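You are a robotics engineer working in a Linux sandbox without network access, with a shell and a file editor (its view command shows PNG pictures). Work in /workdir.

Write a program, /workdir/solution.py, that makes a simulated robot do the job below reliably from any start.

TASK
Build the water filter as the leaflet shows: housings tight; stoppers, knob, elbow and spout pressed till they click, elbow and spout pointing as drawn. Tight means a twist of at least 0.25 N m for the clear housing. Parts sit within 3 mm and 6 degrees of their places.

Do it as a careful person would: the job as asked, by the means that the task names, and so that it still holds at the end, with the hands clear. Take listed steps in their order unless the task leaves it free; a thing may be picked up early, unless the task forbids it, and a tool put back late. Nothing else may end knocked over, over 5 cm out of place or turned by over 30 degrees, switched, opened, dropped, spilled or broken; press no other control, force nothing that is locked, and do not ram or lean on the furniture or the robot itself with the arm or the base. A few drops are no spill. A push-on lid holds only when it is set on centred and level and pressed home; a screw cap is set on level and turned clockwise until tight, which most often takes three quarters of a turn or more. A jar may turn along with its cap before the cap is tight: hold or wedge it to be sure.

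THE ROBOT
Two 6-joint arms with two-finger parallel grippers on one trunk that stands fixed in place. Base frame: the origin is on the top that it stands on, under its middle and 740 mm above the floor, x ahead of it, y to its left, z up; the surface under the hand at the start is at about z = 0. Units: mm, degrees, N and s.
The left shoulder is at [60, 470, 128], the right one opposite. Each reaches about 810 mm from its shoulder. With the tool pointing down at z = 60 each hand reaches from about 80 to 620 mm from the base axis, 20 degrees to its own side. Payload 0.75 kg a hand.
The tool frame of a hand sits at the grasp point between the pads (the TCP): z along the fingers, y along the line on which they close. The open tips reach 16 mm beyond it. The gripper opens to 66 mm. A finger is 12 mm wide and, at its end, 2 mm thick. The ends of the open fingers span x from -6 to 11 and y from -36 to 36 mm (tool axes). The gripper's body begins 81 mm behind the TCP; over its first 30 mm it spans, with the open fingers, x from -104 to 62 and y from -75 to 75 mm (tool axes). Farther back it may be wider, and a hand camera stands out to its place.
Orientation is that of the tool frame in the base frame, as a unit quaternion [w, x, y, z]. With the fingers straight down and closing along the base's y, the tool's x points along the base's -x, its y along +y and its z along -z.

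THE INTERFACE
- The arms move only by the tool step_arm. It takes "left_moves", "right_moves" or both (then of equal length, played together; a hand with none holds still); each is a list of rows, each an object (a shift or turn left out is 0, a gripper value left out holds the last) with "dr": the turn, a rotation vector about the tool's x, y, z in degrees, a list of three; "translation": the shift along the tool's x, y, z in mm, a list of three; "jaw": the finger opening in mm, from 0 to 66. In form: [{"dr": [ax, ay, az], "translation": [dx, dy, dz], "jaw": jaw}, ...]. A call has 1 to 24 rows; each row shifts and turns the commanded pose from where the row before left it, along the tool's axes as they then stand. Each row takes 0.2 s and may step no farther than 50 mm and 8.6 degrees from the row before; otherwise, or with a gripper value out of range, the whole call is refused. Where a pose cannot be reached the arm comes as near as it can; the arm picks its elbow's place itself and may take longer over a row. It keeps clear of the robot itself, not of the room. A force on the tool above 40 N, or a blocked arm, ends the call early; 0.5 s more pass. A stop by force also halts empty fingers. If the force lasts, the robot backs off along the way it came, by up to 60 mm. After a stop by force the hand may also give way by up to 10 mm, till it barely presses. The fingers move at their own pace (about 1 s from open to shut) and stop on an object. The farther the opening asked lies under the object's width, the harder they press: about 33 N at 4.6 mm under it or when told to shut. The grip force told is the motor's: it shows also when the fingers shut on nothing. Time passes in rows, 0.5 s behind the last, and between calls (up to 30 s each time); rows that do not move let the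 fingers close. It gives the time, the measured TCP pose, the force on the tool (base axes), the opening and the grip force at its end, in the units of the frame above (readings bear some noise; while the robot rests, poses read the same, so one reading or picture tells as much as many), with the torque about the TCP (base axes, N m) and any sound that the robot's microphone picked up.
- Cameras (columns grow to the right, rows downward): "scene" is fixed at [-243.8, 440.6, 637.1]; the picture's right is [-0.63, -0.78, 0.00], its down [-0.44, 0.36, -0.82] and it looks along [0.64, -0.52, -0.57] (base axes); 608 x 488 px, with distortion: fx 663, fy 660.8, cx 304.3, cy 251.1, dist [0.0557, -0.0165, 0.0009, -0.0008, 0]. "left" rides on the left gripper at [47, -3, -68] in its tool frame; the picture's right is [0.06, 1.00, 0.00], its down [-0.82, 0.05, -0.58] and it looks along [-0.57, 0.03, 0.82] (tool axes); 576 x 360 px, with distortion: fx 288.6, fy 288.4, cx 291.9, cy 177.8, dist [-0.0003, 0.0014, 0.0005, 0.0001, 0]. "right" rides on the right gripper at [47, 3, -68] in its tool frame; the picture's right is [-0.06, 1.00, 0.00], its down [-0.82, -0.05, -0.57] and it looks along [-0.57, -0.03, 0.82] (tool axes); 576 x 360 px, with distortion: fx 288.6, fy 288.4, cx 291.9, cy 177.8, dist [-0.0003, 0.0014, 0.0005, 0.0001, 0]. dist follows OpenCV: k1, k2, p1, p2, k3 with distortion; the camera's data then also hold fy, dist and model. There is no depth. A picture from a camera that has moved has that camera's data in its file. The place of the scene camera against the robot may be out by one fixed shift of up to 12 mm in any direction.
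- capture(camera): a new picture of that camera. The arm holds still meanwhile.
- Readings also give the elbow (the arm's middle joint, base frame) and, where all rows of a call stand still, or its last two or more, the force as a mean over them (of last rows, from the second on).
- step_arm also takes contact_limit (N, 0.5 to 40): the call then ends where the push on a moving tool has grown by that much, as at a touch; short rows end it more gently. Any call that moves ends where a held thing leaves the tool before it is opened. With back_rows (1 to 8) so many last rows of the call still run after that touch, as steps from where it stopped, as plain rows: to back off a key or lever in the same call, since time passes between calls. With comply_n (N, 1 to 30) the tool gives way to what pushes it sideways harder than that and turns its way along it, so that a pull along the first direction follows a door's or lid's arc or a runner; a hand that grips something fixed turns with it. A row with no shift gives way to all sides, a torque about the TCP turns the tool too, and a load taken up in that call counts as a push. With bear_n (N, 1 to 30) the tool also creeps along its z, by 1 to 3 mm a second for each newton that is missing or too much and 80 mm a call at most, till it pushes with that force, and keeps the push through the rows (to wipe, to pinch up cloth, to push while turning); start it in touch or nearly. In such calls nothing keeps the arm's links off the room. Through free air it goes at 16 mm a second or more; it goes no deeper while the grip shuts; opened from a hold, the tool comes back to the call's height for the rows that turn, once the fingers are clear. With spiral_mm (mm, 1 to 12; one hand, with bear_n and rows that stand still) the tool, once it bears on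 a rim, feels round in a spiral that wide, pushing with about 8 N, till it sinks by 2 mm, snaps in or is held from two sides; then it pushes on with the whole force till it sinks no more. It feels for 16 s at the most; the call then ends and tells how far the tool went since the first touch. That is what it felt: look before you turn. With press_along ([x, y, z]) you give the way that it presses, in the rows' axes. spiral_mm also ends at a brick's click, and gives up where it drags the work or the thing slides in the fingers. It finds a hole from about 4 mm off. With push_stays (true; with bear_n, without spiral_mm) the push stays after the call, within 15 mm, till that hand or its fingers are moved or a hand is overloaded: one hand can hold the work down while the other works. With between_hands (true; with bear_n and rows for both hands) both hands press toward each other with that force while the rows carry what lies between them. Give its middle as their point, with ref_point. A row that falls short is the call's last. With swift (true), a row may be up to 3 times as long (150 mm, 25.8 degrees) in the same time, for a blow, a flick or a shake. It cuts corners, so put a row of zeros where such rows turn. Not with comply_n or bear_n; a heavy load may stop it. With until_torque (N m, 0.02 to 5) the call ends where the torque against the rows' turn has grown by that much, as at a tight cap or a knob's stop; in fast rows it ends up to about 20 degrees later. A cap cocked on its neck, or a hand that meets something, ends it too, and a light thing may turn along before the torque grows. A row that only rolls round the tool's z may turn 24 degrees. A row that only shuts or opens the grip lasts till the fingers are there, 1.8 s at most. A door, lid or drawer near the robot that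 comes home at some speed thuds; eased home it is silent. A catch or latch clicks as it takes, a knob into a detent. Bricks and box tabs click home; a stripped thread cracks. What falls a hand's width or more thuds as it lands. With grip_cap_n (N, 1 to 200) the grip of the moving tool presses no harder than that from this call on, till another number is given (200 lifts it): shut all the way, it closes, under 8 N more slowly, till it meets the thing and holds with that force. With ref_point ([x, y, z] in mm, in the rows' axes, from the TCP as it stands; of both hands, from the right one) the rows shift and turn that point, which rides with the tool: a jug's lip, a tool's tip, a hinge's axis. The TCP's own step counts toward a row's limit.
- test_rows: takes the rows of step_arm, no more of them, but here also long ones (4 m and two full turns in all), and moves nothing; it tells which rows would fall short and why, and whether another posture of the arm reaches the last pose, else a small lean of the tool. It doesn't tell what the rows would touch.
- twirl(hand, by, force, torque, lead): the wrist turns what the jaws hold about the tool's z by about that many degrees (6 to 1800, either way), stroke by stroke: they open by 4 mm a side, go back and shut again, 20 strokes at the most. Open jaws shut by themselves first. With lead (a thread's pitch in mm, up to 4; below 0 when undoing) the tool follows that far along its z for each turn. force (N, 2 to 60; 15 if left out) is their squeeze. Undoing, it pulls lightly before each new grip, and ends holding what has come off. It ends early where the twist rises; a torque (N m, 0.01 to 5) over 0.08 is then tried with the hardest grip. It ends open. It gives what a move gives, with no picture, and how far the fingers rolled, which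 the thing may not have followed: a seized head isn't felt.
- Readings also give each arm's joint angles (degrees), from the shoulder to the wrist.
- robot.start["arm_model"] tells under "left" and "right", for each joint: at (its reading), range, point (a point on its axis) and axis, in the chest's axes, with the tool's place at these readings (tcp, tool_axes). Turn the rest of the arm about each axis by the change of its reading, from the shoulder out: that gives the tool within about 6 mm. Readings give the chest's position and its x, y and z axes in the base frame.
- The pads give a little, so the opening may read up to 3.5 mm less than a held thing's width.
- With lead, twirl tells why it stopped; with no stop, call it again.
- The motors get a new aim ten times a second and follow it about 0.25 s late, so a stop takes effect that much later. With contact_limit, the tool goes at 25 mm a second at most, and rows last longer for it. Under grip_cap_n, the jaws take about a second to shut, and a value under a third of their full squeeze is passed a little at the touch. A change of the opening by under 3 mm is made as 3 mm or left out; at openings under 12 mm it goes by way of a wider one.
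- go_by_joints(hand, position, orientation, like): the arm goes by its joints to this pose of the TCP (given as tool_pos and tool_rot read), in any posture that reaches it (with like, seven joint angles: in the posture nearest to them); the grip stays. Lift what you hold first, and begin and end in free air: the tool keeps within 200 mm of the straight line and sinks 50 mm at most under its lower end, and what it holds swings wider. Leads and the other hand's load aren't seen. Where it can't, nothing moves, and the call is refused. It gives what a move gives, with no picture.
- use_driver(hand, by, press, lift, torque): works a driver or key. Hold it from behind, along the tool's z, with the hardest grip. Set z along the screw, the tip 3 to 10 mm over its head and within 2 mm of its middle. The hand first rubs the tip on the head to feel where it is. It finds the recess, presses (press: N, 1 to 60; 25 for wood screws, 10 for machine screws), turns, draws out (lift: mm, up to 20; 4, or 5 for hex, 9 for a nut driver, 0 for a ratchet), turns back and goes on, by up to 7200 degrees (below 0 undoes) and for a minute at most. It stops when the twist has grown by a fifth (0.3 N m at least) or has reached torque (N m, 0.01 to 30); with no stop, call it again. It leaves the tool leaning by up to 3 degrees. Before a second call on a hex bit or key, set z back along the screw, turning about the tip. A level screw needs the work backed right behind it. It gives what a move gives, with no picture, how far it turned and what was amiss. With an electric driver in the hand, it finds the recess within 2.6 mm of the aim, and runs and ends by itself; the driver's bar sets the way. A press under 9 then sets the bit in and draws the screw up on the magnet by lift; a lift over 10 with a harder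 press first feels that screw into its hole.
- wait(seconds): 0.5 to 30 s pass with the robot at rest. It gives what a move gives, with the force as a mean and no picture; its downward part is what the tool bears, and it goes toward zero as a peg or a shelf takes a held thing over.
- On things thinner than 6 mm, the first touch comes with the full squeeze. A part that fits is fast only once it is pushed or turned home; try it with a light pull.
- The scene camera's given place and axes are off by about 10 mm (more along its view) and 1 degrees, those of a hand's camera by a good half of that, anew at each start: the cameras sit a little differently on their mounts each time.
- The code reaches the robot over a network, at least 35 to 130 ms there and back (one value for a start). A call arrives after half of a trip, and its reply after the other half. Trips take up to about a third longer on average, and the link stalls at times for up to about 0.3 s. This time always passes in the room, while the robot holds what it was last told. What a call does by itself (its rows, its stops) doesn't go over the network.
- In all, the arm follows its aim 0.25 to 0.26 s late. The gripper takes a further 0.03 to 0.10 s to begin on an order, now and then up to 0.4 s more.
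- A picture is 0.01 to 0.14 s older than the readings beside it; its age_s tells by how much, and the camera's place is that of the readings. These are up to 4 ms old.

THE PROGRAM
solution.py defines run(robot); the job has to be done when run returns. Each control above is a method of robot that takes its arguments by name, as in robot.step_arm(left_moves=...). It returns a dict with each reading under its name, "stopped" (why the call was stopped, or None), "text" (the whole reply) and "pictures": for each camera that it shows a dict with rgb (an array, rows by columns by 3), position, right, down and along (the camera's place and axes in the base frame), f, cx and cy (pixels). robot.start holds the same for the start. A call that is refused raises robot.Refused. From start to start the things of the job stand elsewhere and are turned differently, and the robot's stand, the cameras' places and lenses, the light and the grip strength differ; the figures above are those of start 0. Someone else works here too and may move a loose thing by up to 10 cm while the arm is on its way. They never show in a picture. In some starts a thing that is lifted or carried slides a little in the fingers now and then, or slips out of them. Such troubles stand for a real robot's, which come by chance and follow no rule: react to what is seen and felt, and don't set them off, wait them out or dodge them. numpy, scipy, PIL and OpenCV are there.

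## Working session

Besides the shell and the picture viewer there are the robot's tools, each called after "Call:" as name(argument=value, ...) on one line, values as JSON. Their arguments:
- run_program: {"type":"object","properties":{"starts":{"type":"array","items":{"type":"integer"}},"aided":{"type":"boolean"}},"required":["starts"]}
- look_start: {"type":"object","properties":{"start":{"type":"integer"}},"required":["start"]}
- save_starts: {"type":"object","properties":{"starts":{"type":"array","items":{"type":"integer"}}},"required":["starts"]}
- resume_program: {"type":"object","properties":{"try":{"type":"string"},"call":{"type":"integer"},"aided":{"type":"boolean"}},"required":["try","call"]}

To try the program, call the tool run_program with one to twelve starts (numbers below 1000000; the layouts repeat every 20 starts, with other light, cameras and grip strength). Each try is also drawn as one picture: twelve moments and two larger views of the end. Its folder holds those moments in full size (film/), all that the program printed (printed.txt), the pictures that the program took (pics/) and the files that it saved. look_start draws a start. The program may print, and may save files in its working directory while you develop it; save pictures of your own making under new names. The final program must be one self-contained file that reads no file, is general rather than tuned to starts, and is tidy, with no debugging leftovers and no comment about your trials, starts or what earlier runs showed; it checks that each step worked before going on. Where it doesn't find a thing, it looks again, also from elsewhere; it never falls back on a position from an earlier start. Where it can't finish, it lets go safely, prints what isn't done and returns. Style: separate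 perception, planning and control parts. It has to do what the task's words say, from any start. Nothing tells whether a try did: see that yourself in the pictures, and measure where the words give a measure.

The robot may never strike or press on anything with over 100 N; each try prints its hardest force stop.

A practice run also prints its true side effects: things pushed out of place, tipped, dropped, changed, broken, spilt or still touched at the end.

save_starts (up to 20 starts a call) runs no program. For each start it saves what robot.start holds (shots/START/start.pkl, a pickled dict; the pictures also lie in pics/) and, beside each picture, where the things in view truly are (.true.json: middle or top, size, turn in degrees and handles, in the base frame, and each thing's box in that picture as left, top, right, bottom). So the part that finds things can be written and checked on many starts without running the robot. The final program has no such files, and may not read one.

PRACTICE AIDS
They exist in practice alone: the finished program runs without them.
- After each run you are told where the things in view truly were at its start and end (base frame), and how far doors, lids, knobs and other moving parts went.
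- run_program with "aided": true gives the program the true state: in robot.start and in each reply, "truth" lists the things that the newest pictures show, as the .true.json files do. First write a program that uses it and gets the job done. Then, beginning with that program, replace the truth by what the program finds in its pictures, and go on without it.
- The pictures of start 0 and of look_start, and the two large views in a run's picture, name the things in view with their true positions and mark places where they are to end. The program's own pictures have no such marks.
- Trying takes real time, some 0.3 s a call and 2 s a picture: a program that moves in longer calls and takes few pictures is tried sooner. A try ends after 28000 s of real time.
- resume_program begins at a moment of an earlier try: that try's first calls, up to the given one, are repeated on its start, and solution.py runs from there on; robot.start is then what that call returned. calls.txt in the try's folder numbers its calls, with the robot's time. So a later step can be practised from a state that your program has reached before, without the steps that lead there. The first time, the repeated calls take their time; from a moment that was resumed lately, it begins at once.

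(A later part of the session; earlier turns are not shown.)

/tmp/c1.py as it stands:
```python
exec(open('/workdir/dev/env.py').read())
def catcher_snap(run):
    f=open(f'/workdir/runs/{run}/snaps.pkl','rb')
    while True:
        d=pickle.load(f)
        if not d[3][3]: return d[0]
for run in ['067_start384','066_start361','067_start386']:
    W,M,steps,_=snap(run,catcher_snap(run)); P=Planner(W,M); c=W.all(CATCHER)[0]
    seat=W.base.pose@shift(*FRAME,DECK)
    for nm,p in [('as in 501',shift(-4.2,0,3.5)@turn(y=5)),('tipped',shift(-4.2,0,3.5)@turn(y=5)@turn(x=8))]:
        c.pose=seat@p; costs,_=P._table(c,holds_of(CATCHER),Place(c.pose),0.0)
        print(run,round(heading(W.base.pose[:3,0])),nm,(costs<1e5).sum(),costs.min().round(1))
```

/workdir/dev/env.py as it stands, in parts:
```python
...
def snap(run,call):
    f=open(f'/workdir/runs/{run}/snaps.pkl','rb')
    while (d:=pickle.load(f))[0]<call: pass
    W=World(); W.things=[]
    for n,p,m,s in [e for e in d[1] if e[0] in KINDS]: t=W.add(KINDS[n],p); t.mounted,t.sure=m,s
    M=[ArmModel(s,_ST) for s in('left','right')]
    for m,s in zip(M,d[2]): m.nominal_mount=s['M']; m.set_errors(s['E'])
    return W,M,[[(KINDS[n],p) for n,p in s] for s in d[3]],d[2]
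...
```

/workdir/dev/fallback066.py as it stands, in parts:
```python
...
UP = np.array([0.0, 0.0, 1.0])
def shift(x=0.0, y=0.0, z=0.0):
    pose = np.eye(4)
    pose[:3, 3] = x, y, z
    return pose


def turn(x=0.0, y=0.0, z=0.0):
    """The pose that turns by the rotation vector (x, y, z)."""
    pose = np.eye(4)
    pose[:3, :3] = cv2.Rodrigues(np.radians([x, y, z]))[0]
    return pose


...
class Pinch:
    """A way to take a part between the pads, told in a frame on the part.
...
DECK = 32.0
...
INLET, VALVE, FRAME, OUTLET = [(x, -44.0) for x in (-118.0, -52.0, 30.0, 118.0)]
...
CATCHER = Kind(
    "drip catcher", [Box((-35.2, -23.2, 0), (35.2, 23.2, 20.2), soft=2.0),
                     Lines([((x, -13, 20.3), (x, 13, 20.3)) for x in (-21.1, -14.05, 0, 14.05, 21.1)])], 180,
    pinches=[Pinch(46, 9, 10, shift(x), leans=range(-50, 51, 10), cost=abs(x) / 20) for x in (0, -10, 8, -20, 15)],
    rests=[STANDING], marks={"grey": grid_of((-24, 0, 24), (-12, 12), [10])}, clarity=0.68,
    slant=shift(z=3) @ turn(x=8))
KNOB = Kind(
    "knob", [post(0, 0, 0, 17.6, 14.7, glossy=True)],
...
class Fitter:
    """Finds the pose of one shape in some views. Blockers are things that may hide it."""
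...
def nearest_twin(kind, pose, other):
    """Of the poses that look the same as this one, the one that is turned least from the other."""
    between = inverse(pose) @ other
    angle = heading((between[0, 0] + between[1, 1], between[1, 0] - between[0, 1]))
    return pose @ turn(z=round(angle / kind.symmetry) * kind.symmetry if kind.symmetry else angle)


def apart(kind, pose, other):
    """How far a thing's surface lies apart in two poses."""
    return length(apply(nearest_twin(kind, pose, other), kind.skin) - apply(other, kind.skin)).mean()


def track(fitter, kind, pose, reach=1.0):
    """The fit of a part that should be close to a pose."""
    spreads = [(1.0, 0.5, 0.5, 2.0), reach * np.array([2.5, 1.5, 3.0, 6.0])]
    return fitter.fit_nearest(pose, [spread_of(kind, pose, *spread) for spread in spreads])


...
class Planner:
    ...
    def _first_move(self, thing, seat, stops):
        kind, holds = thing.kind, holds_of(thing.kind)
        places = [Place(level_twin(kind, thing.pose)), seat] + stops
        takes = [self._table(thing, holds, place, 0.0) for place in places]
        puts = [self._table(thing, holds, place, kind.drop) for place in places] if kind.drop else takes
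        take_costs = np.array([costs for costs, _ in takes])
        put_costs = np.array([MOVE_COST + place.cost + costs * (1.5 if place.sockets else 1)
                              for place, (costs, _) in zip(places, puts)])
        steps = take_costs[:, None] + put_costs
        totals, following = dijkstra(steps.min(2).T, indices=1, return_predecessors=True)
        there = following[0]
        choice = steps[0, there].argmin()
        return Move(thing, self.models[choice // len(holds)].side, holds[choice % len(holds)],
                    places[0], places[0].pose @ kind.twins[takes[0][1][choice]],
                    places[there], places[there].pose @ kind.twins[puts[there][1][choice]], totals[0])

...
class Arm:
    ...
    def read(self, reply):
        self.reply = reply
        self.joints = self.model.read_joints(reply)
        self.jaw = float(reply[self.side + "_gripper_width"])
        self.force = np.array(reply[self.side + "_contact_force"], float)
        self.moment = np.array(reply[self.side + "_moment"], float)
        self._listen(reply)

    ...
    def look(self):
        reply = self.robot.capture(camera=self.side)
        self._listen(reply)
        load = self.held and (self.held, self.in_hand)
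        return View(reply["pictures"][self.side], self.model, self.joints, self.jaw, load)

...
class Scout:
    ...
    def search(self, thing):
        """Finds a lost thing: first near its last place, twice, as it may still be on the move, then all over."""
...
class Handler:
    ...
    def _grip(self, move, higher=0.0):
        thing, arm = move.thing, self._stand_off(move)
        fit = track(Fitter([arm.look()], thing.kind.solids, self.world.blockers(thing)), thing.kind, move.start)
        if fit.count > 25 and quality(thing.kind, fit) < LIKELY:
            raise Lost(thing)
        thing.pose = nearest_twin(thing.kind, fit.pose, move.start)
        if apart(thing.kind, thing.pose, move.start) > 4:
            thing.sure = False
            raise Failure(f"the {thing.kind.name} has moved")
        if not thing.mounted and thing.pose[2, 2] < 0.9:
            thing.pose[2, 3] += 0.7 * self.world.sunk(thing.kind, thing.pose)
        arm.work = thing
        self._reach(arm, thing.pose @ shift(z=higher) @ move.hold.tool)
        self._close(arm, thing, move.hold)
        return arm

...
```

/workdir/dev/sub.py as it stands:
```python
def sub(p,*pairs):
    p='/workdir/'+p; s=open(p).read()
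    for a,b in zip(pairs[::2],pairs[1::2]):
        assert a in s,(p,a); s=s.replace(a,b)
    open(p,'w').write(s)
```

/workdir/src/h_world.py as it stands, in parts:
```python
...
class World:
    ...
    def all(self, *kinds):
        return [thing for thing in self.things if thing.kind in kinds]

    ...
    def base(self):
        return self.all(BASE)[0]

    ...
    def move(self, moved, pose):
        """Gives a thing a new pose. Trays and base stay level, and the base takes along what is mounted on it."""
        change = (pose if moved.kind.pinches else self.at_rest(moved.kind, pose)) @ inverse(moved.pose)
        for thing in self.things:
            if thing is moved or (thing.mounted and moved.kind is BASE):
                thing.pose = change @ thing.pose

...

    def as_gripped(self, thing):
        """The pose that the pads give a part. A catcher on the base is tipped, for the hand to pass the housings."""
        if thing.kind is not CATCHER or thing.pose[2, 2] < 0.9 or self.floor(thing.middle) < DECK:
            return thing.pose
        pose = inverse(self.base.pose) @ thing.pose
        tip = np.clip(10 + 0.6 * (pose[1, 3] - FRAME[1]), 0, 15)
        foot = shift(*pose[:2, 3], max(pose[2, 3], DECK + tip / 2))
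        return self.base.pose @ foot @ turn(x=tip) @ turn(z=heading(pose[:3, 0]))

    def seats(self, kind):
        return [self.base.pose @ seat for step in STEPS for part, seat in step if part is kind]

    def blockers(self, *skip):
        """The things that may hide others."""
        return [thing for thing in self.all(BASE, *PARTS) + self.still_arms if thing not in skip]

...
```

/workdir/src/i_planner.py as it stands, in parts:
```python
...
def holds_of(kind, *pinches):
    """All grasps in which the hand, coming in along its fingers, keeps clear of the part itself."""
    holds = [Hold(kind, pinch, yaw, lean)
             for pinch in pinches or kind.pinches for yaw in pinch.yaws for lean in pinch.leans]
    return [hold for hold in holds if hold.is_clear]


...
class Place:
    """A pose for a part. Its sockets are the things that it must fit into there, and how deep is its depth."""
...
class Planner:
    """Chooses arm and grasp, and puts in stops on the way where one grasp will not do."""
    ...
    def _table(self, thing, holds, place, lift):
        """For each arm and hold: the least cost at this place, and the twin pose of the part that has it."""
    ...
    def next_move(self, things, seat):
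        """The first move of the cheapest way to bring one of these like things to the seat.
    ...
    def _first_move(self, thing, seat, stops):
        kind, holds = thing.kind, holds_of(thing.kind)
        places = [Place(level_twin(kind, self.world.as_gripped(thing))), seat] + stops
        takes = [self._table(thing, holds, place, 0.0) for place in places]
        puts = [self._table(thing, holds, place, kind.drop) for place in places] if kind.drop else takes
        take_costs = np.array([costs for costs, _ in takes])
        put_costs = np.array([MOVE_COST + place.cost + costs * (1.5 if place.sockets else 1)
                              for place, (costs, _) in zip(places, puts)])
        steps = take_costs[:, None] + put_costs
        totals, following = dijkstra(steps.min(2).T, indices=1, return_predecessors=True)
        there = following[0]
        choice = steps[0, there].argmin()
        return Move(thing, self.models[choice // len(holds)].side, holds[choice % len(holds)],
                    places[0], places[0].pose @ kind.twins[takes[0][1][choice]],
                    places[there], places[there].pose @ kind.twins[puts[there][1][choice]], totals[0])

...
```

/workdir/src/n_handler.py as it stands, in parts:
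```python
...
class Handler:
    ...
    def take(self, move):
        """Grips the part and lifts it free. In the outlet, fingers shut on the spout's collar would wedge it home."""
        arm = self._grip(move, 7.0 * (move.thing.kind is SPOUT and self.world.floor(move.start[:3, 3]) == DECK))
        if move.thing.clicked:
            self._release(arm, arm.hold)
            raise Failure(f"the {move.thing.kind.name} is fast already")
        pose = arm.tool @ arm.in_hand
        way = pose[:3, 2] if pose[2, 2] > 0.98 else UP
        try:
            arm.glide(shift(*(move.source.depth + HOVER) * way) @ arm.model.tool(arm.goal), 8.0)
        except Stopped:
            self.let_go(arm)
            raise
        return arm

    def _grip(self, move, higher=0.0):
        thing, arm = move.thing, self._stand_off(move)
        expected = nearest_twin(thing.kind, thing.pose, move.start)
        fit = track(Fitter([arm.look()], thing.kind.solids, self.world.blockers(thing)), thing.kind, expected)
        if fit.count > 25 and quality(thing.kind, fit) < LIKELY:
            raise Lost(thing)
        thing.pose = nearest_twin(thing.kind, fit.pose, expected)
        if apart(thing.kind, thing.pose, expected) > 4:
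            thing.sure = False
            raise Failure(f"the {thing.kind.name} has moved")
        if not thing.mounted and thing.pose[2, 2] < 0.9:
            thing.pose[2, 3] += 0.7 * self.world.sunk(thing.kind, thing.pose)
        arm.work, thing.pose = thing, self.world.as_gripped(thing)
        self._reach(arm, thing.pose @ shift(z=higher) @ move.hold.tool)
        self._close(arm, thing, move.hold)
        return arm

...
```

Call:
run_program(starts=[421,424,426,428], aided=true)

```text
start 421: the program ran to its end; ended at 1597 s after 893 calls; force stops 0; side effects: none; picture: runs/070_start421/film.png
truly, at the start (base frame, mm): filter base middle [269.0, -112.0, 33.0], turned 153.0 degrees; seal ring middle [259.0, 275.0, 14.0], turned -90.0 degrees; sediment cartridge middle [435.0, 106.0, 49.0], turned -90.0 degrees; seal ring middle [258.0, 191.0, 14.0], turned -90.0 degrees; carbon cartridge middle [436.0, 274.0, 49.0], turned -90.0 degrees; seal ring middle [258.0, 107.0, 14.0], turned -90.0 degrees; ceramic cartridge middle [435.0, 190.0, 49.0], turned -90.0 degrees; drip catcher middle [258.0, -471.0, 14.0], turned -170.0 degrees; green stopper middle [356.0, 275.0, 13.0], turned -90.0 degrees; clear housing middle [443.0, -363.0, 72.0], turned -90.0 degrees; green stopper middle [375.0, 224.0, 13.0], turned 143.0 degrees; clear housing middle [443.0, -447.0, 72.0], turned -90.0 degrees; green stopper middle [341.0, 146.0, 13.0], turned 38.0 degrees; clear housing middle [442.0, -531.0, 72.0], turned -90.0 degrees; inlet elbow middle [379.0, -332.0, 14.0], turned -55.0 degrees; valve knob middle [294.0, -376.0, 13.0], turned -105.0 degrees
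truly, at the end (base frame, mm): filter base middle [269.0, -110.0, 33.0], turned 152.0 degrees; seal ring middle [169.0, -96.0, 35.0], turned 63.0 degrees; sediment cartridge middle [435.0, 106.0, 49.0], turned -90.0 degrees; seal ring middle [254.0, -140.0, 35.0], turned 46.0 degrees; carbon cartridge middle [436.0, 274.0, 49.0], turned -90.0 degrees; seal ring middle [337.0, -183.0, 35.0], turned 122.0 degrees; ceramic cartridge middle [435.0, 190.0, 49.0], turned -90.0 degrees; drip catcher middle [274.0, -38.0, 49.0], turned 148.0 degrees; green stopper middle [356.0, 275.0, 13.0], turned -90.0 degrees; clear housing middle [337.0, -184.0, 105.0], turned 178.0 degrees; green stopper middle [375.0, 224.0, 13.0], turned 143.0 degrees; clear housing middle [169.0, -96.0, 105.0], turned 103.0 degrees; green stopper middle [341.0, 146.0, 13.0], turned 38.0 degrees; clear housing middle [253.0, -140.0, 105.0], turned 174.0 degrees; inlet elbow middle [379.0, -332.0, 14.0], turned -55.0 degrees; valve knob middle [294.0, -376.0, 13.0], turned -105.0 degrees
Stopped: the fingers have missed the drip catcher or caught something with it. Not mounted: drip catcher.

start 424: the program ran to its end; ended at 1722 s after 918 calls; force stops 1, the hardest at 49 N; side effects: none; picture: runs/070_start424/film.png
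truly, at the start (base frame, mm): filter base middle [280.0, -127.0, 33.0], turned -116.0 degrees; seal ring middle [266.0, 274.0, 14.0], turned -90.0 degrees; sediment cartridge middle [443.0, 106.0, 49.0], turned -90.0 degrees; seal ring middle [266.0, 190.0, 14.0], turned -90.0 degrees; carbon cartridge middle [443.0, 274.0, 49.0], turned -90.0 degrees; seal ring middle [266.0, 106.0, 14.0], turned -90.0 degrees; ceramic cartridge middle [443.0, 190.0, 49.0], turned -90.0 degrees; drip catcher middle [287.0, -487.0, 14.0], turned -26.0 degrees; green stopper middle [363.0, 274.0, 13.0], turned -90.0 degrees; clear housing middle [446.0, -366.0, 72.0], turned -90.0 degrees; green stopper middle [322.0, 82.0, 13.0], turned 47.0 degrees; clear housing middle [446.0, -450.0, 72.0], turned -90.0 degrees; green stopper middle [387.0, 205.0, 13.0], turned 63.0 degrees; clear housing middle [446.0, -534.0, 72.0], turned -90.0 degrees; inlet elbow middle [369.0, -401.0, 12.0], turned -49.0 degrees; valve knob middle [294.0, -397.0, 13.0], turned 153.0 degrees
truly, at the end (base frame, mm): filter base middle [280.0, -128.0, 33.0], turned -116.0 degrees; seal ring middle [269.0, -228.0, 35.0], turned 93.0 degrees; sediment cartridge middle [443.0, 106.0, 49.0], turned -90.0 degrees; seal ring middle [351.0, -56.0, 35.0], turned 62.0 degrees; carbon cartridge middle [443.0, 274.0, 49.0], turned -90.0 degrees; seal ring middle [311.0, -143.0, 35.0], turned 107.0 degrees; ceramic cartridge middle [443.0, 190.0, 49.0], turned -90.0 degrees; drip catcher middle [209.0, -126.0, 48.0], turned 64.0 degrees; green stopper middle [363.0, 274.0, 13.0], turned -90.0 degrees; clear housing middle [352.0, -57.0, 105.0], turned 120.0 degrees; green stopper middle [322.0, 82.0, 13.0],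 turned 47.0 degrees; clear housing middle [268.0, -228.0, 105.0], turned -45.0 degrees; green stopper middle [387.0, 205.0, 13.0], turned 63.0 degrees; clear housing middle [310.0, -143.0, 105.0], turned -106.0 degrees; inlet elbow middle [369.0, -401.0, 12.0], turned -49.0 degrees; valve knob middle [294.0, -397.0, 13.0], turned 153.0 degrees
Stopped: the right arm stopped: stopped in row 2 (right hand): the force on the tool passed its limit at 49 N (the readings are from after the stop); the commanded pose is now the measured one. Not mounted: drip catcher.

start 426: the program ran to its end; ended at 1165 s after 645 calls; force stops 0; side effects: none; picture: runs/070_start426/film.png
truly, at the start (base frame, mm): filter base middle [282.0, -28.0, 33.0], turned 7.0 degrees; seal ring middle [266.0, 374.0, 14.0], turned -90.0 degrees; sediment cartridge middle [443.0, 206.0, 49.0], turned -90.0 degrees; seal ring middle [266.0, 290.0, 14.0], turned -90.0 degrees; carbon cartridge middle [443.0, 374.0, 49.0], turned -90.0 degrees; seal ring middle [266.0, 206.0, 14.0], turned -90.0 degrees; ceramic cartridge middle [443.0, 290.0, 49.0], turned -90.0 degrees; drip catcher middle [285.0, -413.0, 14.0], turned 144.0 degrees; green stopper middle [363.0, 374.0, 13.0], turned -90.0 degrees; clear housing middle [446.0, -266.0, 72.0], turned -90.0 degrees; green stopper middle [363.0, 290.0, 13.0], turned -90.0 degrees; clear housing middle [446.0, -350.0, 72.0], turned -90.0 degrees; green stopper middle [384.0, 225.0, 13.0], turned -143.0 degrees; clear housing middle [446.0, -434.0, 72.0], turned -90.0 degrees; inlet elbow middle [327.0, -292.0, 12.0], turned -114.0 degrees; valve knob middle [298.0, -249.0, 13.0], turned -155.0 degrees
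truly, at the end (base frame, mm): filter base middle [282.0, -29.0, 33.0], turned 6.0 degrees; seal ring middle [373.0, 13.0, 35.0], turned 96.0 degrees; sediment cartridge middle [443.0, 206.0, 49.0], turned -90.0 degrees; seal ring middle [183.0, -5.0, 35.0], turned 51.0 degrees; carbon cartridge middle [443.0, 374.0, 49.0], turned -90.0 degrees; seal ring middle [278.0, 5.0, 35.0], turned 96.0 degrees; ceramic cartridge middle [443.0, 290.0, 49.0], turned -90.0 degrees; drip catcher middle [315.0, -70.0, 42.0], turned 6.0 degrees; green stopper middle [363.0, 374.0, 13.0], turned -90.0 degrees; clear housing middle [278.0, 5.0, 105.0], turned -74.0 degrees; green stopper middle [363.0, 290.0, 13.0], turned -90.0 degrees; clear housing middle [184.0, -5.0, 105.0], turned 153.0 degrees; green stopper middle [384.0, 225.0, 13.0], turned -143.0 degrees; clear housing middle [373.0, 14.0, 105.0], turned 152.0 degrees; inlet elbow middle [327.0, -292.0, 12.0], turned -113.0 degrees; spout middle [360.0, -394.0, 80.0], turned -90.0 degrees

start 428: the program ran to its end; ended at 1810 s after 862 calls; force stops 0; side effects: none; picture: runs/070_start428/film.png
truly, at the start (base frame, mm): filter base middle [320.0, -92.0, 33.0], turned 96.0 degrees; seal ring middle [316.0, 324.0, 14.0], turned -90.0 degrees; sediment cartridge middle [493.0, 156.0, 49.0], turned -90.0 degrees; seal ring middle [316.0, 240.0, 14.0], turned -90.0 degrees; carbon cartridge middle [493.0, 324.0, 49.0], turned -90.0 degrees; seal ring middle [316.0, 156.0, 14.0], turned -90.0 degrees; ceramic cartridge middle [493.0, 240.0, 49.0], turned -90.0 degrees; drip catcher middle [321.0, -421.0, 14.0], turned 69.0 degrees; green stopper middle [413.0, 324.0, 13.0], turned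 -90.0 degrees; clear housing middle [496.0, -316.0, 72.0], turned -90.0 degrees; green stopper middle [429.0, 273.0, 13.0], turned -175.0 degrees; clear housing middle [496.0, -400.0, 72.0], turned -90.0 degrees; green stopper middle [414.0, 119.0, 13.0], turned 113.0 degrees; clear housing middle [496.0, -484.0, 72.0], turned -90.0 degrees; inlet elbow middle [419.0, -305.0, 12.0], turned 77.0 degrees; valve knob middle [374.0, -305.0, 13.0], turned 161.0 degrees
truly, at the end (base frame, mm): filter base middle [320.0, -90.0, 33.0], turned 95.0 degrees; seal ring middle [278.0, 0.0, 35.0], turned 20.0 degrees; sediment cartridge middle [493.0, 156.0, 49.0], turned -90.0 degrees; carbon cartridge middle [493.0, 324.0, 49.0], turned -90.0 degrees; ceramic cartridge middle [493.0, 240.0, 49.0], turned -90.0 degrees; drip catcher middle [362.0, -54.0, 46.0], turned 95.0 degrees; green stopper middle [413.0, 324.0, 13.0], turned -90.0 degrees; clear housing middle [277.0, 1.0, 105.0], turned -45.0 degrees; green stopper middle [429.0, 273.0, 13.0], turned -175.0 degrees; clear housing middle [286.0, -94.0, 105.0], turned 136.0 degrees; green stopper middle [414.0, 119.0, 13.0], turned 113.0 degrees; clear housing middle [295.0, -188.0, 105.0], turned -168.0 degrees; inlet elbow middle [419.0, -305.0, 12.0], turned 77.0 degrees; valve knob middle [374.0, -305.0, 13.0], turned 161.0 degrees; spout middle [410.0, -444.0, 80.0], turned -90.0 degrees; parts tray middle [398.0, -400.0, 12.0], turned -90.0 degrees
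Stopped: the drip catcher is lost. Not mounted: drip catcher.
```

```bash
cd /workdir; cat > dev/catch.py <<'E'
import re,sys,numpy as np
for r in sys.argv[1:]:
    t=open(f'runs/{r}/log.txt').read(); print('==',r)
    b=re.findall(r'(?:EXAMINE True base .*|SEATED.*) TRUE \[(.*?)\] y(\S+)',t)[-1]; p=np.array(b[0].split(),float); a=np.radians(float(b[1]))
    def loc(m):
        d=np.array(m[1].split(),float)-p
        return f"OFF({d[0]*np.cos(a)+d[1]*np.sin(a)-30:.0f},{-d[0]*np.sin(a)+d[1]*np.cos(a)+44:.0f},{d[2]-9:.0f}) y{(float(m[2])-float(b[1])+90)%180-90:.0f}"
    for l in t[t.index('MOVE drip')-6:].split('\n'):
        if re.search('DROP|SEATED|FAILURE|MOVE|EXAMINE True drip|EXAMINE False|BLOCKED|<<|grip jaw|release jaw|SEARCH|put drip|NUDGE',l) and 'dropped' not in l:
            l=re.sub(r'TRUE \[(.*?)\] y(\S+)',loc,l,1).replace('drip catcher','')
            l=re.sub(r'\[ *-?\d+\.\d* +-?\d+\.\d* +(\d+\.\d*) *\]',r'z\1',l)
            print(l[:84])
E
python3 dev/catch.py 070_start421 070_start424 > /tmp/o1; python3 dev/catch.py 070_start426 070_start428 > /tmp/o2; cat /tmp/o1 /tmp/o2
```

```text
== 070_start421
[387] MOVE  z14. y-170 t0 right w46 lean-10 cost9.8 -> z35. d0.0,8.0 757s
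[400]   grip jaw 44.8 33.1 off z0.7 OFF(-190,369,-28) y38 t0
[406] DROP 8.08 3.09 3.39
[411]   release jaw 44.8
[429] EXAMINE True  z46.4 y-25 t6 OFF(8,3,4) y3 t6
[429] MOVE  z46.4 y-25 t6 left w46 lean-10 cost10.0 -> z35. d4.0,8.0 824s
[443]   grip jaw 46.3 33.5 off [-0.8 -0.  -0.2] OFF(8,3,4) y1 t6
[460]   release jaw 46.3
[463]   put  z42. y-27 t0 sure OFF(1,2,0) y1 t0
[463] SEATED 0 OFF(1,2,0) y1 t0 TRUE z33. y153.0 t0
[463] MOVE  z42. y-27 t0 left w46 lean-10 cost9.6 -> z35. d4.0,8.0 870s
[472]   grip jaw 45.7 33.0 off z1. OFF(1,2,0) y1 t0
[475] DROP 4.61 2.82 -5.54
[477]   release jaw 45.7
[493] EXAMINE True  z46.2 y-30 t7 OFF(1,5,4) y-2 t9
[493] MOVE  z46.2 y-30 t7 right w46 lean-10 cost11.0 -> z35. d4.0,8.0 913s
[502]   grip jaw 45.2 33.4 off [ 0.6 -0.  -0.2] OFF(1,4,4) y-2 t9
[520]   release jaw 45.2
[523]   put  z43. y-27 t1 sure OFF(1,2,0) y1 t0
[523] SEATED 1 OFF(1,2,0) y1 t0 TRUE z33. y153.0 t0
[523] MOVE  z43. y-27 t1 left w46 lean-10 cost9.2 -> z35. d8.0,8.0 946s
[535]   grip jaw 45.7 32.8 off z0.8 OFF(2,1,0) y1 t0
[538] DROP 6.61 -7.96 2.06
[540]   release jaw 45.7
[557] EXAMINE True  z49.2 y-24 t0 OFF(9,-6,7) y4 t0
[557] MOVE  z49.2 y-24 t0 right w46 lean0 cost9.7 -> z35. d0.0,8.0 1002s
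[565]   grip jaw 45.9 33.1 off z0.4 OFF(9,-8,7) y3 t0
[579]   release jaw 45.7
[582]   put  z43.1 y-27 t1 sure OFF(1,-1,0) y0 t0
[590] EXAMINE True  z42.3 y-27 t0 OFF(1,-1,0) y0 t0
[590] SEATED 2 OFF(1,-1,0) y0 t0 TRUE z33. y152.0 t0
[590] MOVE  z42.3 y-27 t0 left w46 lean-10 cost9.2 -> z35. d8.0,8.0 1046s
[601]   grip jaw 45.5 33.2 off [-1.9 -0.2 -0. ] OFF(2,-0,0) y0 t0
[604] DROP -1.54 -6.54 0.87
[607]   release jaw 45.5
[623] EXAMINE True  z46.5 y-27 t6 OFF(1,-5,4) y0 t10
[623] MOVE  z46.5 y-27 t6 right w46 lean-10 cost8.9 -> z35. d4.0,8.0 1106s
[631]   release jaw 48.1
[633] FAILURE Failure('the fingers have missed the  or caught something with it') ['
[647] EXAMINE True  z46.4 y-27 t8 OFF(1,-8,4) y1 t11
[647] MOVE  z46.4 y-27 t8 right w46 lean0 cost10.1 -> z35. d4.0,8.0 1146s
[655]   release jaw 48.2
[657] FAILURE Failure('the fingers have missed the  or caught something with it') ['
[672] EXAMINE True  z46.4 y-27 t10 OFF(0,-9,4) y1 t11
[672] MOVE  z46.4 y-27 t10 left w46 lean0 cost10.2 -> z35. d4.0,8.0 1188s
[687]   release jaw 47.3
[689] FAILURE Failure('the fingers have missed the  or caught something with it') ['
[703] EXAMINE True  z46.8 y-27 t11 OFF(-0,-10,4) y0 t12
[703] MOVE  z46.8 y-27 t11 left w46 lean10 cost10.4 -> z35. d4.0,8.0 1245s
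[711]   release jaw 48.1
[713] FAILURE Failure('the fingers have missed the  or caught something with it') ['
[726] EXAMINE True  z48. y-28 t13 OFF(-0,-14,5) y0 t13
[726] MOVE  z48. y-28 t13 right w46 lean0 cost10.7 -> z35. d0.0,8.0 1290s
[734]   release jaw 47.7
[736] FAILURE Failure('the fingers have missed the  or caught something with it') ['
[751] EXAMINE True  z48. y-28 t17 OFF(0,-17,5) y-1 t14
[751] MOVE  z48. y-28 t17 right w46 lean10 cost10.3 -> z35. d0.0,8.0 1334s
[758]   release jaw 48.1
[760] FAILURE Failure('the fingers have missed the  or caught something with it') ['
[775] EXAMINE True  z49. y-29 t17 OFF(-0,-18,6) y-2 t15
[775] MOVE  z49. y-29 t17 left w46 lean20 cost10.5 -> z35. d0.0,8.0 1375s
[786]   release jaw 47.5
[788] FAILURE Failure('the fingers have missed the  or caught something with it') ['
[801] EXAMINE True  z49. y-27 t17 OFF(1,-20,6) y1 t16
[801] MOVE  z49. y-27 t17 right w46 lean20 cost10.4 -> z35. d0.0,8.0 1426s
[808]   release jaw 48.1
[810] FAILURE Failure('the fingers have missed the  or caught something with it') ['
[824] EXAMINE True  z49.3 y-27 t17 OFF(1,-20,6) y0 t16
[824] MOVE  z49.3 y-27 t17 left w46 lean0 cost10.5 -> z35. d0.0,8.0 1468s
[838]   release jaw 48.4
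[840] FAILURE Failure('the fingers have missed the  or caught something with it') ['
[854] EXAMINE True  z48.7 y-27 t17 OFF(1,-20,6) y0 t17
[854] MOVE  z48.7 y-27 t17 right w46 lean0 cost11.1 -> z35. d0.0,8.0 1524s
[865]   release jaw 48.6
[867] FAILURE Failure('the fingers have missed the  or caught something with it') ['
[881] EXAMINE True  z49.1 y-29 t17 OFF(-0,-21,6) y-2 t16
[881] MOVE  z49.1 y-29 t17 left w46 lean0 cost11.1 -> z35. d0.0,8.0 1568s
[890]   release jaw 48.4
[892] FAILURE Failure('the fingers have missed the  or caught something with it') ['
== 070_start424
[365] MOVE  z14.2 y-27 t0 right w46 lean-10 cost10.1 -> z35. d0.0,8.0 740s
[374]   grip jaw 44.8 33.3 off z1.3 OFF(290,208,-28) y-90 t0
[381] DROP 5.45 4.85 -2.06
[384]   release jaw 44.8
[403] EXAMINE True  z50.2 y-119 t1 OFF(7,3,7) y-2 t0
[403] MOVE  z50.2 y-119 t1 right w46 lean10 cost11.5 -> z35. d4.0,8.0 793s
[410]   release jaw 47.2
[412] FAILURE Failure('the fingers have missed the  or caught something with it') ['
[428] EXAMINE True  z47.3 y-116 t7 OFF(5,-1,4) y0 t6
[428] MOVE  z47.3 y-116 t7 right w46 lean20 cost11.7 -> z35. d4.0,8.0 830s
[437]   grip jaw 46.3 33.5 off [-0.2 -0.1 -0.2] OFF(5,-0,4) y0 t6
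[450]   release jaw 46.3
[453]   put  z42.6 y-116 t1 sure OFF(-0,-1,0) y0 t0
[453] SEATED 0 OFF(-0,-1,0) y0 t0 TRUE z33. y-116.0 t0
[453] MOVE  z42.6 y-116 t1 right w46 lean-10 cost10.5 -> z35. d8.0,8.0 860s
[460]   grip jaw 45.8 32.6 off z0.8 OFF(0,-0,0) y0 t0
[463] DROP -6.24 6.75 -0.27
[464]   release jaw 45.8
[483] EXAMINE True  z50.9 y-118 t1 OFF(-8,6,7) y-2 t0
[483] MOVE  z50.9 y-118 t1 right w46 lean10 cost11.5 -> z35. d0.0,8.0 907s
[490]   release jaw 47.6
[492] FAILURE Failure('the fingers have missed the  or caught something with it') ['
[508] EXAMINE True  z50.5 y-118 t1 OFF(-8,4,7) y-2 t0
[508] MOVE  z50.5 y-118 t1 right w46 lean20 cost11.7 -> z35. d0.0,8.0 947s
[519]   release jaw 47.7
[521] FAILURE Failure('the fingers have missed the  or caught something with it') ['
[537] EXAMINE True  z47. y-117 t6 OFF(-6,-0,4) y0 t6
[537] MOVE  z47. y-117 t6 right w46 lean0 cost12.4 -> z35. d4.0,8.0 990s
[544]   grip jaw 46.4 33.3 off z0.5 OFF(-7,-1,4) y-1 t6
[557]   release jaw 46.2
[560]   put  z42.8 y-116 t0 sure OFF(-0,-1,0) y0 t0
[560] SEATED 1 OFF(-0,-1,0) y0 t0 TRUE z33. y-116.0 t0
[560] MOVE  z42.8 y-116 t0 right w46 lean-10 cost10.4 -> z35. d8.0,8.0 1034s
[567]   grip jaw 45.8 33.2 off z0.5 OFF(-0,-1,0) y0 t0
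[570] DROP 4.61 2.7 -6.64
[574]   release jaw 45.8
[593] EXAMINE True  z46. y-119 t8 OFF(-0,2,4) y-3 t10
[593] MOVE  z46. y-119 t8 right w46 lean10 cost13.0 -> z35. d4.0,8.0 1081s
[600]   grip jaw 45.3 32.9 off z0.3 OFF(-0,2,4) y-3 t9
[615]   release jaw 45.2
[618]   put  z42.2 y-116 t1 sure OFF(0,-0,0) y0 t0
[618] SEATED 2 OFF(0,-0,0) y0 t0 TRUE z33. y-116.0 t0
[618] MOVE  z42.2 y-116 t1 right w46 lean-10 cost10.7 -> z35. d4.0,8.0 1125s
[625]   grip jaw 45.8 33.3 off z0.7 OFF(-0,-1,0) y0 t0
[628] DROP -1.82 -6.0 -4.95
[630]   release jaw 45.8
[649] EXAMINE True  z47. y-118 t9 OFF(-0,-3,4) y-1 t9
[649] MOVE  z47. y-118 t9 right w46 lean10 cost10.4 -> z35. d4.0,8.0 1172s
[657]   release jaw 48.1
[659] FAILURE Failure('the fingers have missed the  or caught something with it') ['
[675] EXAMINE True  z46.9 y-118 t9 OFF(-1,-5,4) y-2 t10
[675] MOVE  z46.9 y-118 t9 right w46 lean20 cost10.8 -> z35. d4.0,8.0 1211s
[683]   release jaw 48.0
[685] FAILURE Failure('the fingers have missed the  or caught something with it') ['
[701] EXAMINE True  z48.1 y-118 t10 OFF(-1,-7,4) y-1 t10
[701] MOVE  z48.1 y-118 t10 right w46 lean0 cost11.2 -> z35. d0.0,8.0 1251s
[709]   release jaw 47.9
[711] FAILURE Failure('the fingers have missed the  or caught something with it') ['
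[727] EXAMINE True  z47.8 y-118 t11 OFF(-1,-10,4) y-2 t11
[727] MOVE  z47.8 y-118 t11 right w46 lean-20 cost12.4 -> z35. d0.0,8.0 1293s
[735]   release jaw 47.7
[737] FAILURE Failure('the fingers have missed the  or caught something with it') ['
[755] EXAMINE True  z47.8 y63 t12 OFF(-1,-11,4) y-1 t11
[755] MOVE  z47.8 y63 t12 right w46 lean10 cost13.4 -> z35. d0.0,8.0 1365s
[764]   release jaw 47.9
[766] FAILURE Failure('the fingers have missed the  or caught something with it') ['
[782] EXAMINE True  z48.2 y-117 t12 OFF(-1,-13,4) y0 t12
[782] MOVE  z48.2 y-117 t12 right w46 lean10 cost18.1 -> z35. d0.0,8.0 1420s
[791]   release jaw 47.9
[793] FAILURE Failure('the fingers have missed the  or caught something with it') ['
[809] EXAMINE True  z48.3 y-117 t13 OFF(-1,-15,5) y-1 t13
[809] MOVE  z48.3 y-117 t13 right w46 lean20 cost18.8 -> z35. d0.0,8.0 1474s
[819]   release jaw 47.6
[821] FAILURE Failure('the fingers have missed the  or caught something with it') ['
[836] EXAMINE True  z47.9 y-116 t13 OFF(-1,-16,5) y0 t13
[836] MOVE  z47.9 y-116 t13 right w46 lean0 cost18.9 -> z35. d0.0,8.0 1532s
[844]   release jaw 47.7
[846] FAILURE Failure('the fingers have missed the  or caught something with it') ['
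[861] EXAMINE True  z48.3 y-118 t16 OFF(-1,-18,5) y-1 t14
[861] MOVE  z48.3 y-118 t16 right w46 lean20 cost18.5 -> z35. d0.0,8.0 1584s
[868]   release jaw 47.9
[870] FAILURE Failure('the fingers have missed the  or caught something with it') ['
[885] EXAMINE True  z48.5 y-117 t17 OFF(-1,-20,6) y-1 t16
[885] MOVE  z48.5 y-117 t17 right w46 lean10 cost20.0 -> z35. d0.0,8.0 1636s
[893]   release jaw 48.1
[895] FAILURE Failure('the fingers have missed the  or caught something with it') ['
[910] EXAMINE True  z49. y-116 t17 OFF(-1,-21,6) y0 t17
[910] MOVE  z49. y-116 t17 right w46 lean-10 cost19.6 -> z35. d0.0,8.0 1691s
[916] << stopped in row 2 (right hand): the force on the tool passed its limit at 49
[916] FAILURE Stopped('the right arm stopped: stopped in row 2 (right hand): the for
== 070_start426
[386] MOVE  z14.1 y-36 t0 right w46 lean-10 cost8.8 -> z35. d0.0,8.0 781s
[396]   grip jaw 44.9 33.1 off [ 0.6  0.  -0.8] OFF(-67,-338,-28) y-42 t0
[401] DROP 4.8 -4.59 -2.87
[405]   release jaw 44.9
[422] EXAMINE True  z42.2 y6 t0 OFF(-0,2,0) y0 t0
[422] SEATED 0 OFF(-0,2,0) y0 t0 TRUE z33. y6.0 t0
[422] MOVE  z42.2 y6 t0 right w46 lean-10 cost9.7 -> z35. d4.0,8.0 838s
[430]   grip jaw 45.6 32.8 off z0.6 OFF(-0,1,0) y0 t0
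[433] DROP 5.66 -4.82 -4.24
[436]   release jaw 45.6
[452] EXAMINE True  z42.1 y-174 t0 OFF(-1,1,0) y0 t0
[452] SEATED 1 OFF(-1,1,0) y0 t0 TRUE z33. y6.0 t0
[452] MOVE  z42.1 y-174 t0 right w46 lean-10 cost9.5 -> z35. d4.0,8.0 886s
[460]   grip jaw 45.6 32.8 off [-0.3 -0.  -0.3] OFF(-1,-0,0) y0 t1
[463] DROP 7.65 -2.99 1.94
[464]   release jaw 45.6
[480] EXAMINE True  z50.2 y-172 t10 OFF(5,-1,7) y2 t11
[480] MOVE  z50.2 y-172 t10 right w46 lean0 cost9.6 -> z35. d4.0,8.0 932s
[489]   release jaw 47.9
[491] FAILURE Failure('the fingers have missed the  or caught something with it') ['
[506] EXAMINE True  z49.4 y-174 t10 OFF(3,-3,7) y0 t11
[506] MOVE  z49.4 y-174 t10 right w46 lean0 cost11.2 -> z35. d4.0,8.0 976s
[515]   grip jaw 46.9 33.7 off z1.1 OFF(3,-5,7) y-1 t4
[528]   release jaw 45.6
[531]   put  z41.9 y-174 t0 sure OFF(-0,1,0) y0 t0
[531] SEATED 2 OFF(-0,1,0) y0 t0 TRUE z33. y6.0 t0
[531] MOVE  z41.9 y-174 t0 right w46 lean-10 cost9.3 -> z35. d4.0,8.0 1010s
[537]   grip jaw 45.6 33.3 off z0.2 OFF(-0,1,0) y0 t0
[540] DROP 6.77 0.27 0.78
[544]   release jaw 45.6
[560] EXAMINE True  z45.1 y4 t6 OFF(5,1,4) y-1 t6
[560] MOVE  z45.1 y4 t6 right w46 lean0 cost10.4 -> z35. d8.0,8.0 1050s
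[570]   grip jaw 46.6 33.6 off z0.8 OFF(4,0,4) y-1 t6
[586]   release jaw 46.2
[589]   put  z42.5 y-174 t1 sure OFF(-1,1,0) y0 t0
[589] SEATED 3 OFF(-1,1,0) y0 t0 TRUE z33. y6.0 t0
[589] MOVE  z42.5 y-174 t1 right w46 lean-10 cost9.2 -> z35. d8.0,8.0 1086s
[596]   grip jaw 45.6 33.2 off [ 0.4 -0.2 -0.9] OFF(-1,-0,0) y0 t0
[599] DROP -7.95 -1.53 1.11
[601]   release jaw 45.6
[617] EXAMINE True  z46.4 y-173 t7 OFF(-9,-0,4) y1 t6
[617] MOVE  z46.4 y-173 t7 right w46 lean10 cost11.1 -> z35. d8.0,8.0 1124s
[626]   grip jaw 45.9 32.8 off z0.2 OFF(-10,-1,5) y1 t7
[640]   release jaw 45.9
[643]   put  z42. y6 t0 sure OFF(-1,-0,0) y0 t0
[643] SEATED 4 OFF(-1,-0,0) y0 t0 TRUE z33. y6.0 t0
== 070_start428
[350] MOVE  z14. y-112 t0 right w46 lean-10 cost8.9 -> z35. d0.0,8.0 687s
[361]   grip jaw 44.8 32.4 off z0.1 OFF(-360,72,-28) y-26 t0
[367] DROP -0.8 -7.97 -2.75
[373]   release jaw 44.8
[392] EXAMINE True  z46.6 y-89 t11 OFF(-1,-11,4) y-3 t11
[392] MOVE  z46.6 y-89 t11 right w46 lean0 cost9.8 -> z35. d4.0,8.0 767s
[401]   release jaw 47.9
[403] FAILURE Failure('the fingers have missed the  or caught something with it') ['
[420] EXAMINE True  z46.9 y-89 t12 OFF(-1,-13,5) y-4 t12
[420] MOVE  z46.9 y-89 t12 right w46 lean0 cost10.8 -> z35. d4.0,8.0 820s
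[429]   release jaw 47.4
[431] FAILURE Failure('the fingers have missed the  or caught something with it') ['
[448] EXAMINE True  z47.6 y-89 t13 OFF(-1,-16,5) y-4 t13
[448] MOVE  z47.6 y-89 t13 right w46 lean0 cost11.2 -> z35. d0.0,8.0 875s
[459]   release jaw 47.4
[461] FAILURE Failure('the fingers have missed the  or caught something with it') ['
[478] EXAMINE True  z47.6 y90 t14 OFF(-1,-18,5) y-4 t13
[478] MOVE  z47.6 y90 t14 right w46 lean10 cost11.0 -> z35. d0.0,8.0 932s
[490]   release jaw 47.5
[492] FAILURE Failure('the fingers have missed the  or caught something with it') ['
[508] EXAMINE True  z47.8 y91 t14 OFF(-0,-19,6) y-3 t14
[508] MOVE  z47.8 y91 t14 left w46 lean20 cost11.3 -> z35. d0.0,8.0 991s
[520]   release jaw 47.7
[522] FAILURE Failure('the fingers have missed the  or caught something with it') ['
[538] EXAMINE True  z48.1 y93 t16 OFF(-1,-21,6) y-1 t16
[538] MOVE  z48.1 y93 t16 right w46 lean-10 cost11.3 -> z35. d0.0,8.0 1056s
[547]   release jaw 48.4
[549] FAILURE Failure('the fingers have missed the  or caught something with it') ['
[566] EXAMINE True  z47.8 y-85 t16 OFF(-0,-19,6) y0 t16
[566] MOVE  z47.8 y-85 t16 left w46 lean-20 cost12.8 -> z35. d0.0,8.0 1110s
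[576]   release jaw 47.6
[578] FAILURE Failure('the fingers have missed the  or caught something with it') ['
[594] EXAMINE True  z48.2 y-84 t16 OFF(0,-21,6) y2 t16
[594] MOVE  z48.2 y-84 t16 right w46 lean10 cost12.8 -> z35. d0.0,8.0 1188s
[607]   release jaw 47.0
[609] FAILURE Failure('the fingers have missed the  or caught something with it') ['
[626] EXAMINE False  z48.1 y96 t0 
[626] FAILURE Lost('the  is not where it was') []
[626] SEARCH  z48.1 y96 t0 
[641] EXAMINE True  z11.4 y-105 t0 
[648] MOVE  z11.4 y-105 t0 right w46 lean-20 cost12.4 -> z35. d0.0,8.0 1319s
[662]   grip jaw 44.9 32.7 off z1.4 OFF(-1,-104,-32) y-19 t180
[676]   release jaw 44.8
[679]   put  z42.2 y-85 t0 UNSURE OFF(2,-1,4) y0 t174
[689] EXAMINE False  z42.2 y-85 t0 OFF(2,-1,4) y0 t174
[689] FAILURE Lost('the  is not where it was') ['_bring', '_sits', '_inspect']
[689] SEARCH  z42.2 y-85 t0 OFF(2,-1,4) y0 t174
[729] EXAMINE False  z48.5 y-85 t6 OFF(2,-1,4) y0 t174
[746] EXAMINE False  z43.5 y-84 t5 OFF(2,-1,4) y0 t174
[762] EXAMINE False  z43.3 y-83 t3 OFF(2,-1,4) y0 t174
[778] EXAMINE False  z46.1 y-85 t4 OFF(2,-1,4) y0 t174/workdir/dev/catch.py:10: DeprecationWarning: 'count' is passed as positional argument
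  l=re.sub(r'TRUE \[(.*?)\] y(\S+)',loc,l,1).replace('drip catcher','')
/workdir/dev/catch.py:10: DeprecationWarning: 'count' is passed as positional argument
  l=re.sub(r'TRUE \[(.*?)\] y(\S+)',loc,l,1).replace('drip catcher','')
```

```bash
cd /workdir && python3 - <<'E'
import re
exec(open('/workdir/dev/sub.py').read())
t=open('src/h_world.py').read(); a=t.index('    def as_gripped'); b=t.index('    def seats(self'); open('src/h_world.py','w').write(t[:a]+t[b:])
sub('src/i_planner.py', "self.world.as_gripped(thing))), seat]", "thing.pose)), seat]")
sub('src/n_handler.py', '''        expected = nearest_twin(thing.kind, thing.pose, move.start)
        fit = track(Fitter([arm.look()], thing.kind.solids, self.world.blockers(thing)), thing.kind, expected)
''', '''        fit = track(Fitter([arm.look()], thing.kind.solids, self.world.blockers(thing)), thing.kind, move.start)
''', '''        thing.pose = nearest_twin(thing.kind, fit.pose, expected)
        if apart(thing.kind, thing.pose, expected) > 4:
''', '''        thing.pose = nearest_twin(thing.kind, fit.pose, move.start)
        if apart(thing.kind, thing.pose, move.start) > 4:
''', '''        arm.work, thing.pose = thing, self.world.as_gripped(thing)
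''', '''        arm.work = thing
''', "if pose[2, 2] > 0.98 else UP", "if pose[2, 2] > 0.98 and move.thing.kind is not CATCHER else UP")
sub('src/c_parts.py', '''cost=abs(x) / 20) for x in (0, -10, 8, -20, 15)],
''', '''cost=abs(x) / 20) for x in (0, -10, 8, -20, 15)]
    + [Pinch(width, tip, 10, shift(x, 0, 11.5) @ turn(x=side * skew), leans=range(-20, 21, 10), cost=4 + abs(x) / 20)
       for width, tip, skew in ((47.5, 0.5, 9), (48.5, -2.0, 17)) for side in (-1, 1) for x in (0, -12)],
''')
E
python3 dev/build.py; diff solution.py dev/fallback066.py; cat > /tmp/c2.py <<'E'
exec(open('/tmp/c1.py').read().split('for run in')[0])
for run in sys.argv[1:]:
  W,M,steps,_=snap(run,catcher_snap(run)); P=Planner(W,M); c=W.all(CATCHER)[0]; H=holds_of(CATCHER)
  seat=W.base.pose@shift(*FRAME,DECK)
  m=P.next_move([c],Place(seat@CATCHER.slant,[W.base])); print('tray',m.hold.pinch.width,round(m.cost,1),len(H))
  for k,p in steps[4][1:]: t=W.all(k)[0]; t.pose=W.base.pose@p; t.mounted=True
  for dx,dy,dz,tx,ty,yaw in [(0,0,0,0,0,0),(-4,0,3.5,0,5.5,0),(8,2,3.7,0,-6,2),(0,-3,3.7,-9,0,0),(0,-5,3.7,-6,0,0),(0,-11,4,-11,0,-3),(0,-20,6,-16,0,0),(0,4,3.7,9,0,0),(0,12,4.5,12,0,0),(7,3,6.3,0,0,-2),(-8,7,6.3,0,0,2),(-8,14,6.3,0,0,2),(9,-6,6.3,0,0,4),(5,-1,7,-11,0,2)]:
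    c.pose=seat@shift(dx,dy,dz)@turn(z=yaw)@turn(tx,ty,0); costs,_=P._table(c,H,Place(c.pose),0.0)
    m=P._first_move(c,Place(seat@CATCHER.slant,[W.base]),[])
    print(run[-3:],str((dx,dy,tx,ty)).ljust(18),f"{(costs<1e5).sum():3d}/{min(99,costs.min()):4.1f} w{H[costs.argmin()%len(H)].pinch.width} direct {min(99,m.cost):.1f}")
E
python3 /tmp/c2.py 067_start384 067_start388 > /tmp/o1 & python3 /tmp/c2.py 067_start386 066_start361 > /tmp/o2; wait; paste /tmp/o1 /tmp/o2
```

```text
2707 lines
425,427c425
<     pinches=[Pinch(46, 9, 10, shift(x), leans=range(-50, 51, 10), cost=abs(x) / 20) for x in (0, -10, 8, -20, 15)]
<     + [Pinch(width, tip, 10, shift(x, 0, 11.5) @ turn(x=side * skew), leans=range(-20, 21, 10), cost=4 + abs(x) / 20)
<        for width, tip, skew in ((47.5, 0.5, 9), (48.5, -2.0, 17)) for side in (-1, 1) for x in (0, -12)],
---
>     pinches=[Pinch(46, 9, 10, shift(x), leans=range(-50, 51, 10), cost=abs(x) / 20) for x in (0, -10, 8, -20, 15)],
979c977
< LIKELY, FOUND, SURE, PLAIN = 0.5, 0.66, 0.85, 0.95
---
> LIKELY, FOUND, SURE = 0.5, 0.66, 0.85
2187c2185
<         way = pose[:3, 2] if pose[2, 2] > 0.98 and move.thing.kind is not CATCHER else UP
---
>         way = pose[:3, 2] if pose[2, 2] > 0.98 else UP
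2392c2390
<                 fitter, least = Fitter(views, SPOUT.solids, self.world.blockers(thing)), FOUND
---
>                 fitter = Fitter(views, SPOUT.solids, self.world.blockers(thing))
2394c2392
<             fitter, least = Fitter([arm.look()], thing.kind.solids, in_hand=True), PLAIN
---
>             fitter = Fitter([arm.look()], thing.kind.solids, in_hand=True)
2396c2394
<         return turn_of(inverse(target) @ fit.pose)[2] if quality(thing.kind, fit) > least else None
---
>         return turn_of(inverse(target) @ fit.pose)[2] if quality(thing.kind, fit) > FOUND else None
tray 46 10.1 95	tray 46 8.8 95
384 (0, 0, 0, 0)         7/ 6.5 w47.5 direct 22.0	386 (0, 0, 0, 0)         7/ 6.1 w47.5 direct 21.5
384 (-4, 0, 0, 5.5)     22/ 5.1 w47.5 direct 20.7	386 (-4, 0, 0, 5.5)     16/ 5.1 w47.5 direct 20.7
384 (8, 2, 0, -6)        2/ 5.7 w47.5 direct 22.0	386 (8, 2, 0, -6)        4/ 5.1 w47.5 direct 20.5
384 (0, -3, -9, 0)       4/ 6.2 w48.5 direct 99.0	386 (0, -3, -9, 0)       4/ 5.7 w48.5 direct 99.0
384 (0, -5, -6, 0)      15/ 4.8 w48.5 direct 99.0	386 (0, -5, -6, 0)      15/ 4.8 w48.5 direct 99.0
384 (0, -11, -11, 0)    10/ 4.9 w48.5 direct 99.0	386 (0, -11, -11, 0)    10/ 4.6 w48.5 direct 99.0
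384 (0, -20, -16, 0)     4/ 5.3 w48.5 direct 99.0	386 (0, -20, -16, 0)     8/ 5.0 w48.5 direct 99.0
384 (0, 4, 9, 0)        30/ 3.9 w46 direct 12.9	386 (0, 4, 9, 0)        24/ 3.5 w46 direct 11.8
384 (0, 12, 12, 0)      36/ 2.7 w46 direct 11.9	386 (0, 12, 12, 0)      26/ 2.8 w46 direct 12.0
384 (7, 3, 0, 0)        27/ 5.1 w47.5 direct 20.8	386 (7, 3, 0, 0)        21/ 5.1 w47.5 direct 20.7
384 (-8, 7, 0, 0)       21/ 7.7 w48.5 direct 27.7	386 (-8, 7, 0, 0)       16/ 7.6 w48.5 direct 27.1
384 (-8, 14, 0, 0)       4/ 6.0 w48.5 direct 99.0	386 (-8, 14, 0, 0)       4/ 6.0 w48.5 direct 99.0
384 (9, -6, 0, 0)       45/ 4.4 w47.5 direct 15.7	386 (9, -6, 0, 0)       38/ 4.4 w47.5 direct 15.7
384 (5, -1, -11, 0)      0/99.0 w46 direct 99.0	386 (5, -1, -11, 0)      0/99.0 w46 direct 99.0
tray 46 8.9 95	tray 46 9.8 95
388 (0, 0, 0, 0)         7/ 6.4 w47.5 direct 25.5	361 (0, 0, 0, 0)        14/ 6.1 w47.5 direct 21.4
388 (-4, 0, 0, 5.5)     15/ 5.6 w47.5 direct 21.2	361 (-4, 0, 0, 5.5)     32/ 5.0 w47.5 direct 20.6
388 (8, 2, 0, -6)        6/ 5.3 w47.5 direct 24.2	361 (8, 2, 0, -6)        8/ 5.2 w47.5 direct 20.5
388 (0, -3, -9, 0)       4/ 5.9 w48.5 direct 99.0	361 (0, -3, -9, 0)       8/ 5.7 w48.5 direct 99.0
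388 (0, -5, -6, 0)      15/ 5.1 w48.5 direct 99.0	361 (0, -5, -6, 0)      28/ 4.8 w48.5 direct 99.0
388 (0, -11, -11, 0)    10/ 4.8 w48.5 direct 99.0	361 (0, -11, -11, 0)    20/ 4.6 w48.5 direct 99.0
388 (0, -20, -16, 0)    10/ 5.1 w48.5 direct 99.0	361 (0, -20, -16, 0)    16/ 5.0 w48.5 direct 99.0
388 (0, 4, 9, 0)        22/ 3.7 w46 direct 12.2	361 (0, 4, 9, 0)        47/ 3.5 w46 direct 11.7
388 (0, 12, 12, 0)      23/ 3.0 w46 direct 12.5	361 (0, 12, 12, 0)      50/ 2.6 w46 direct 11.7
388 (7, 3, 0, 0)        18/ 5.4 w47.5 direct 21.6	361 (7, 3, 0, 0)        40/ 5.1 w47.5 direct 20.6
388 (-8, 7, 0, 0)       16/ 8.1 w48.5 direct 99.0	361 (-8, 7, 0, 0)       29/ 7.6 w48.5 direct 26.9
388 (-8, 14, 0, 0)       4/ 6.1 w48.5 direct 99.0	361 (-8, 14, 0, 0)       8/ 5.6 w48.5 direct 99.0
388 (9, -6, 0, 0)       35/ 4.6 w47.5 direct 15.8	361 (9, -6, 0, 0)       75/ 4.4 w47.5 direct 15.7
388 (5, -1, -11, 0)      0/99.0 w46 direct 99.0	361 (5, -1, -11, 0)      0/99.0 w46 direct 99.0
```

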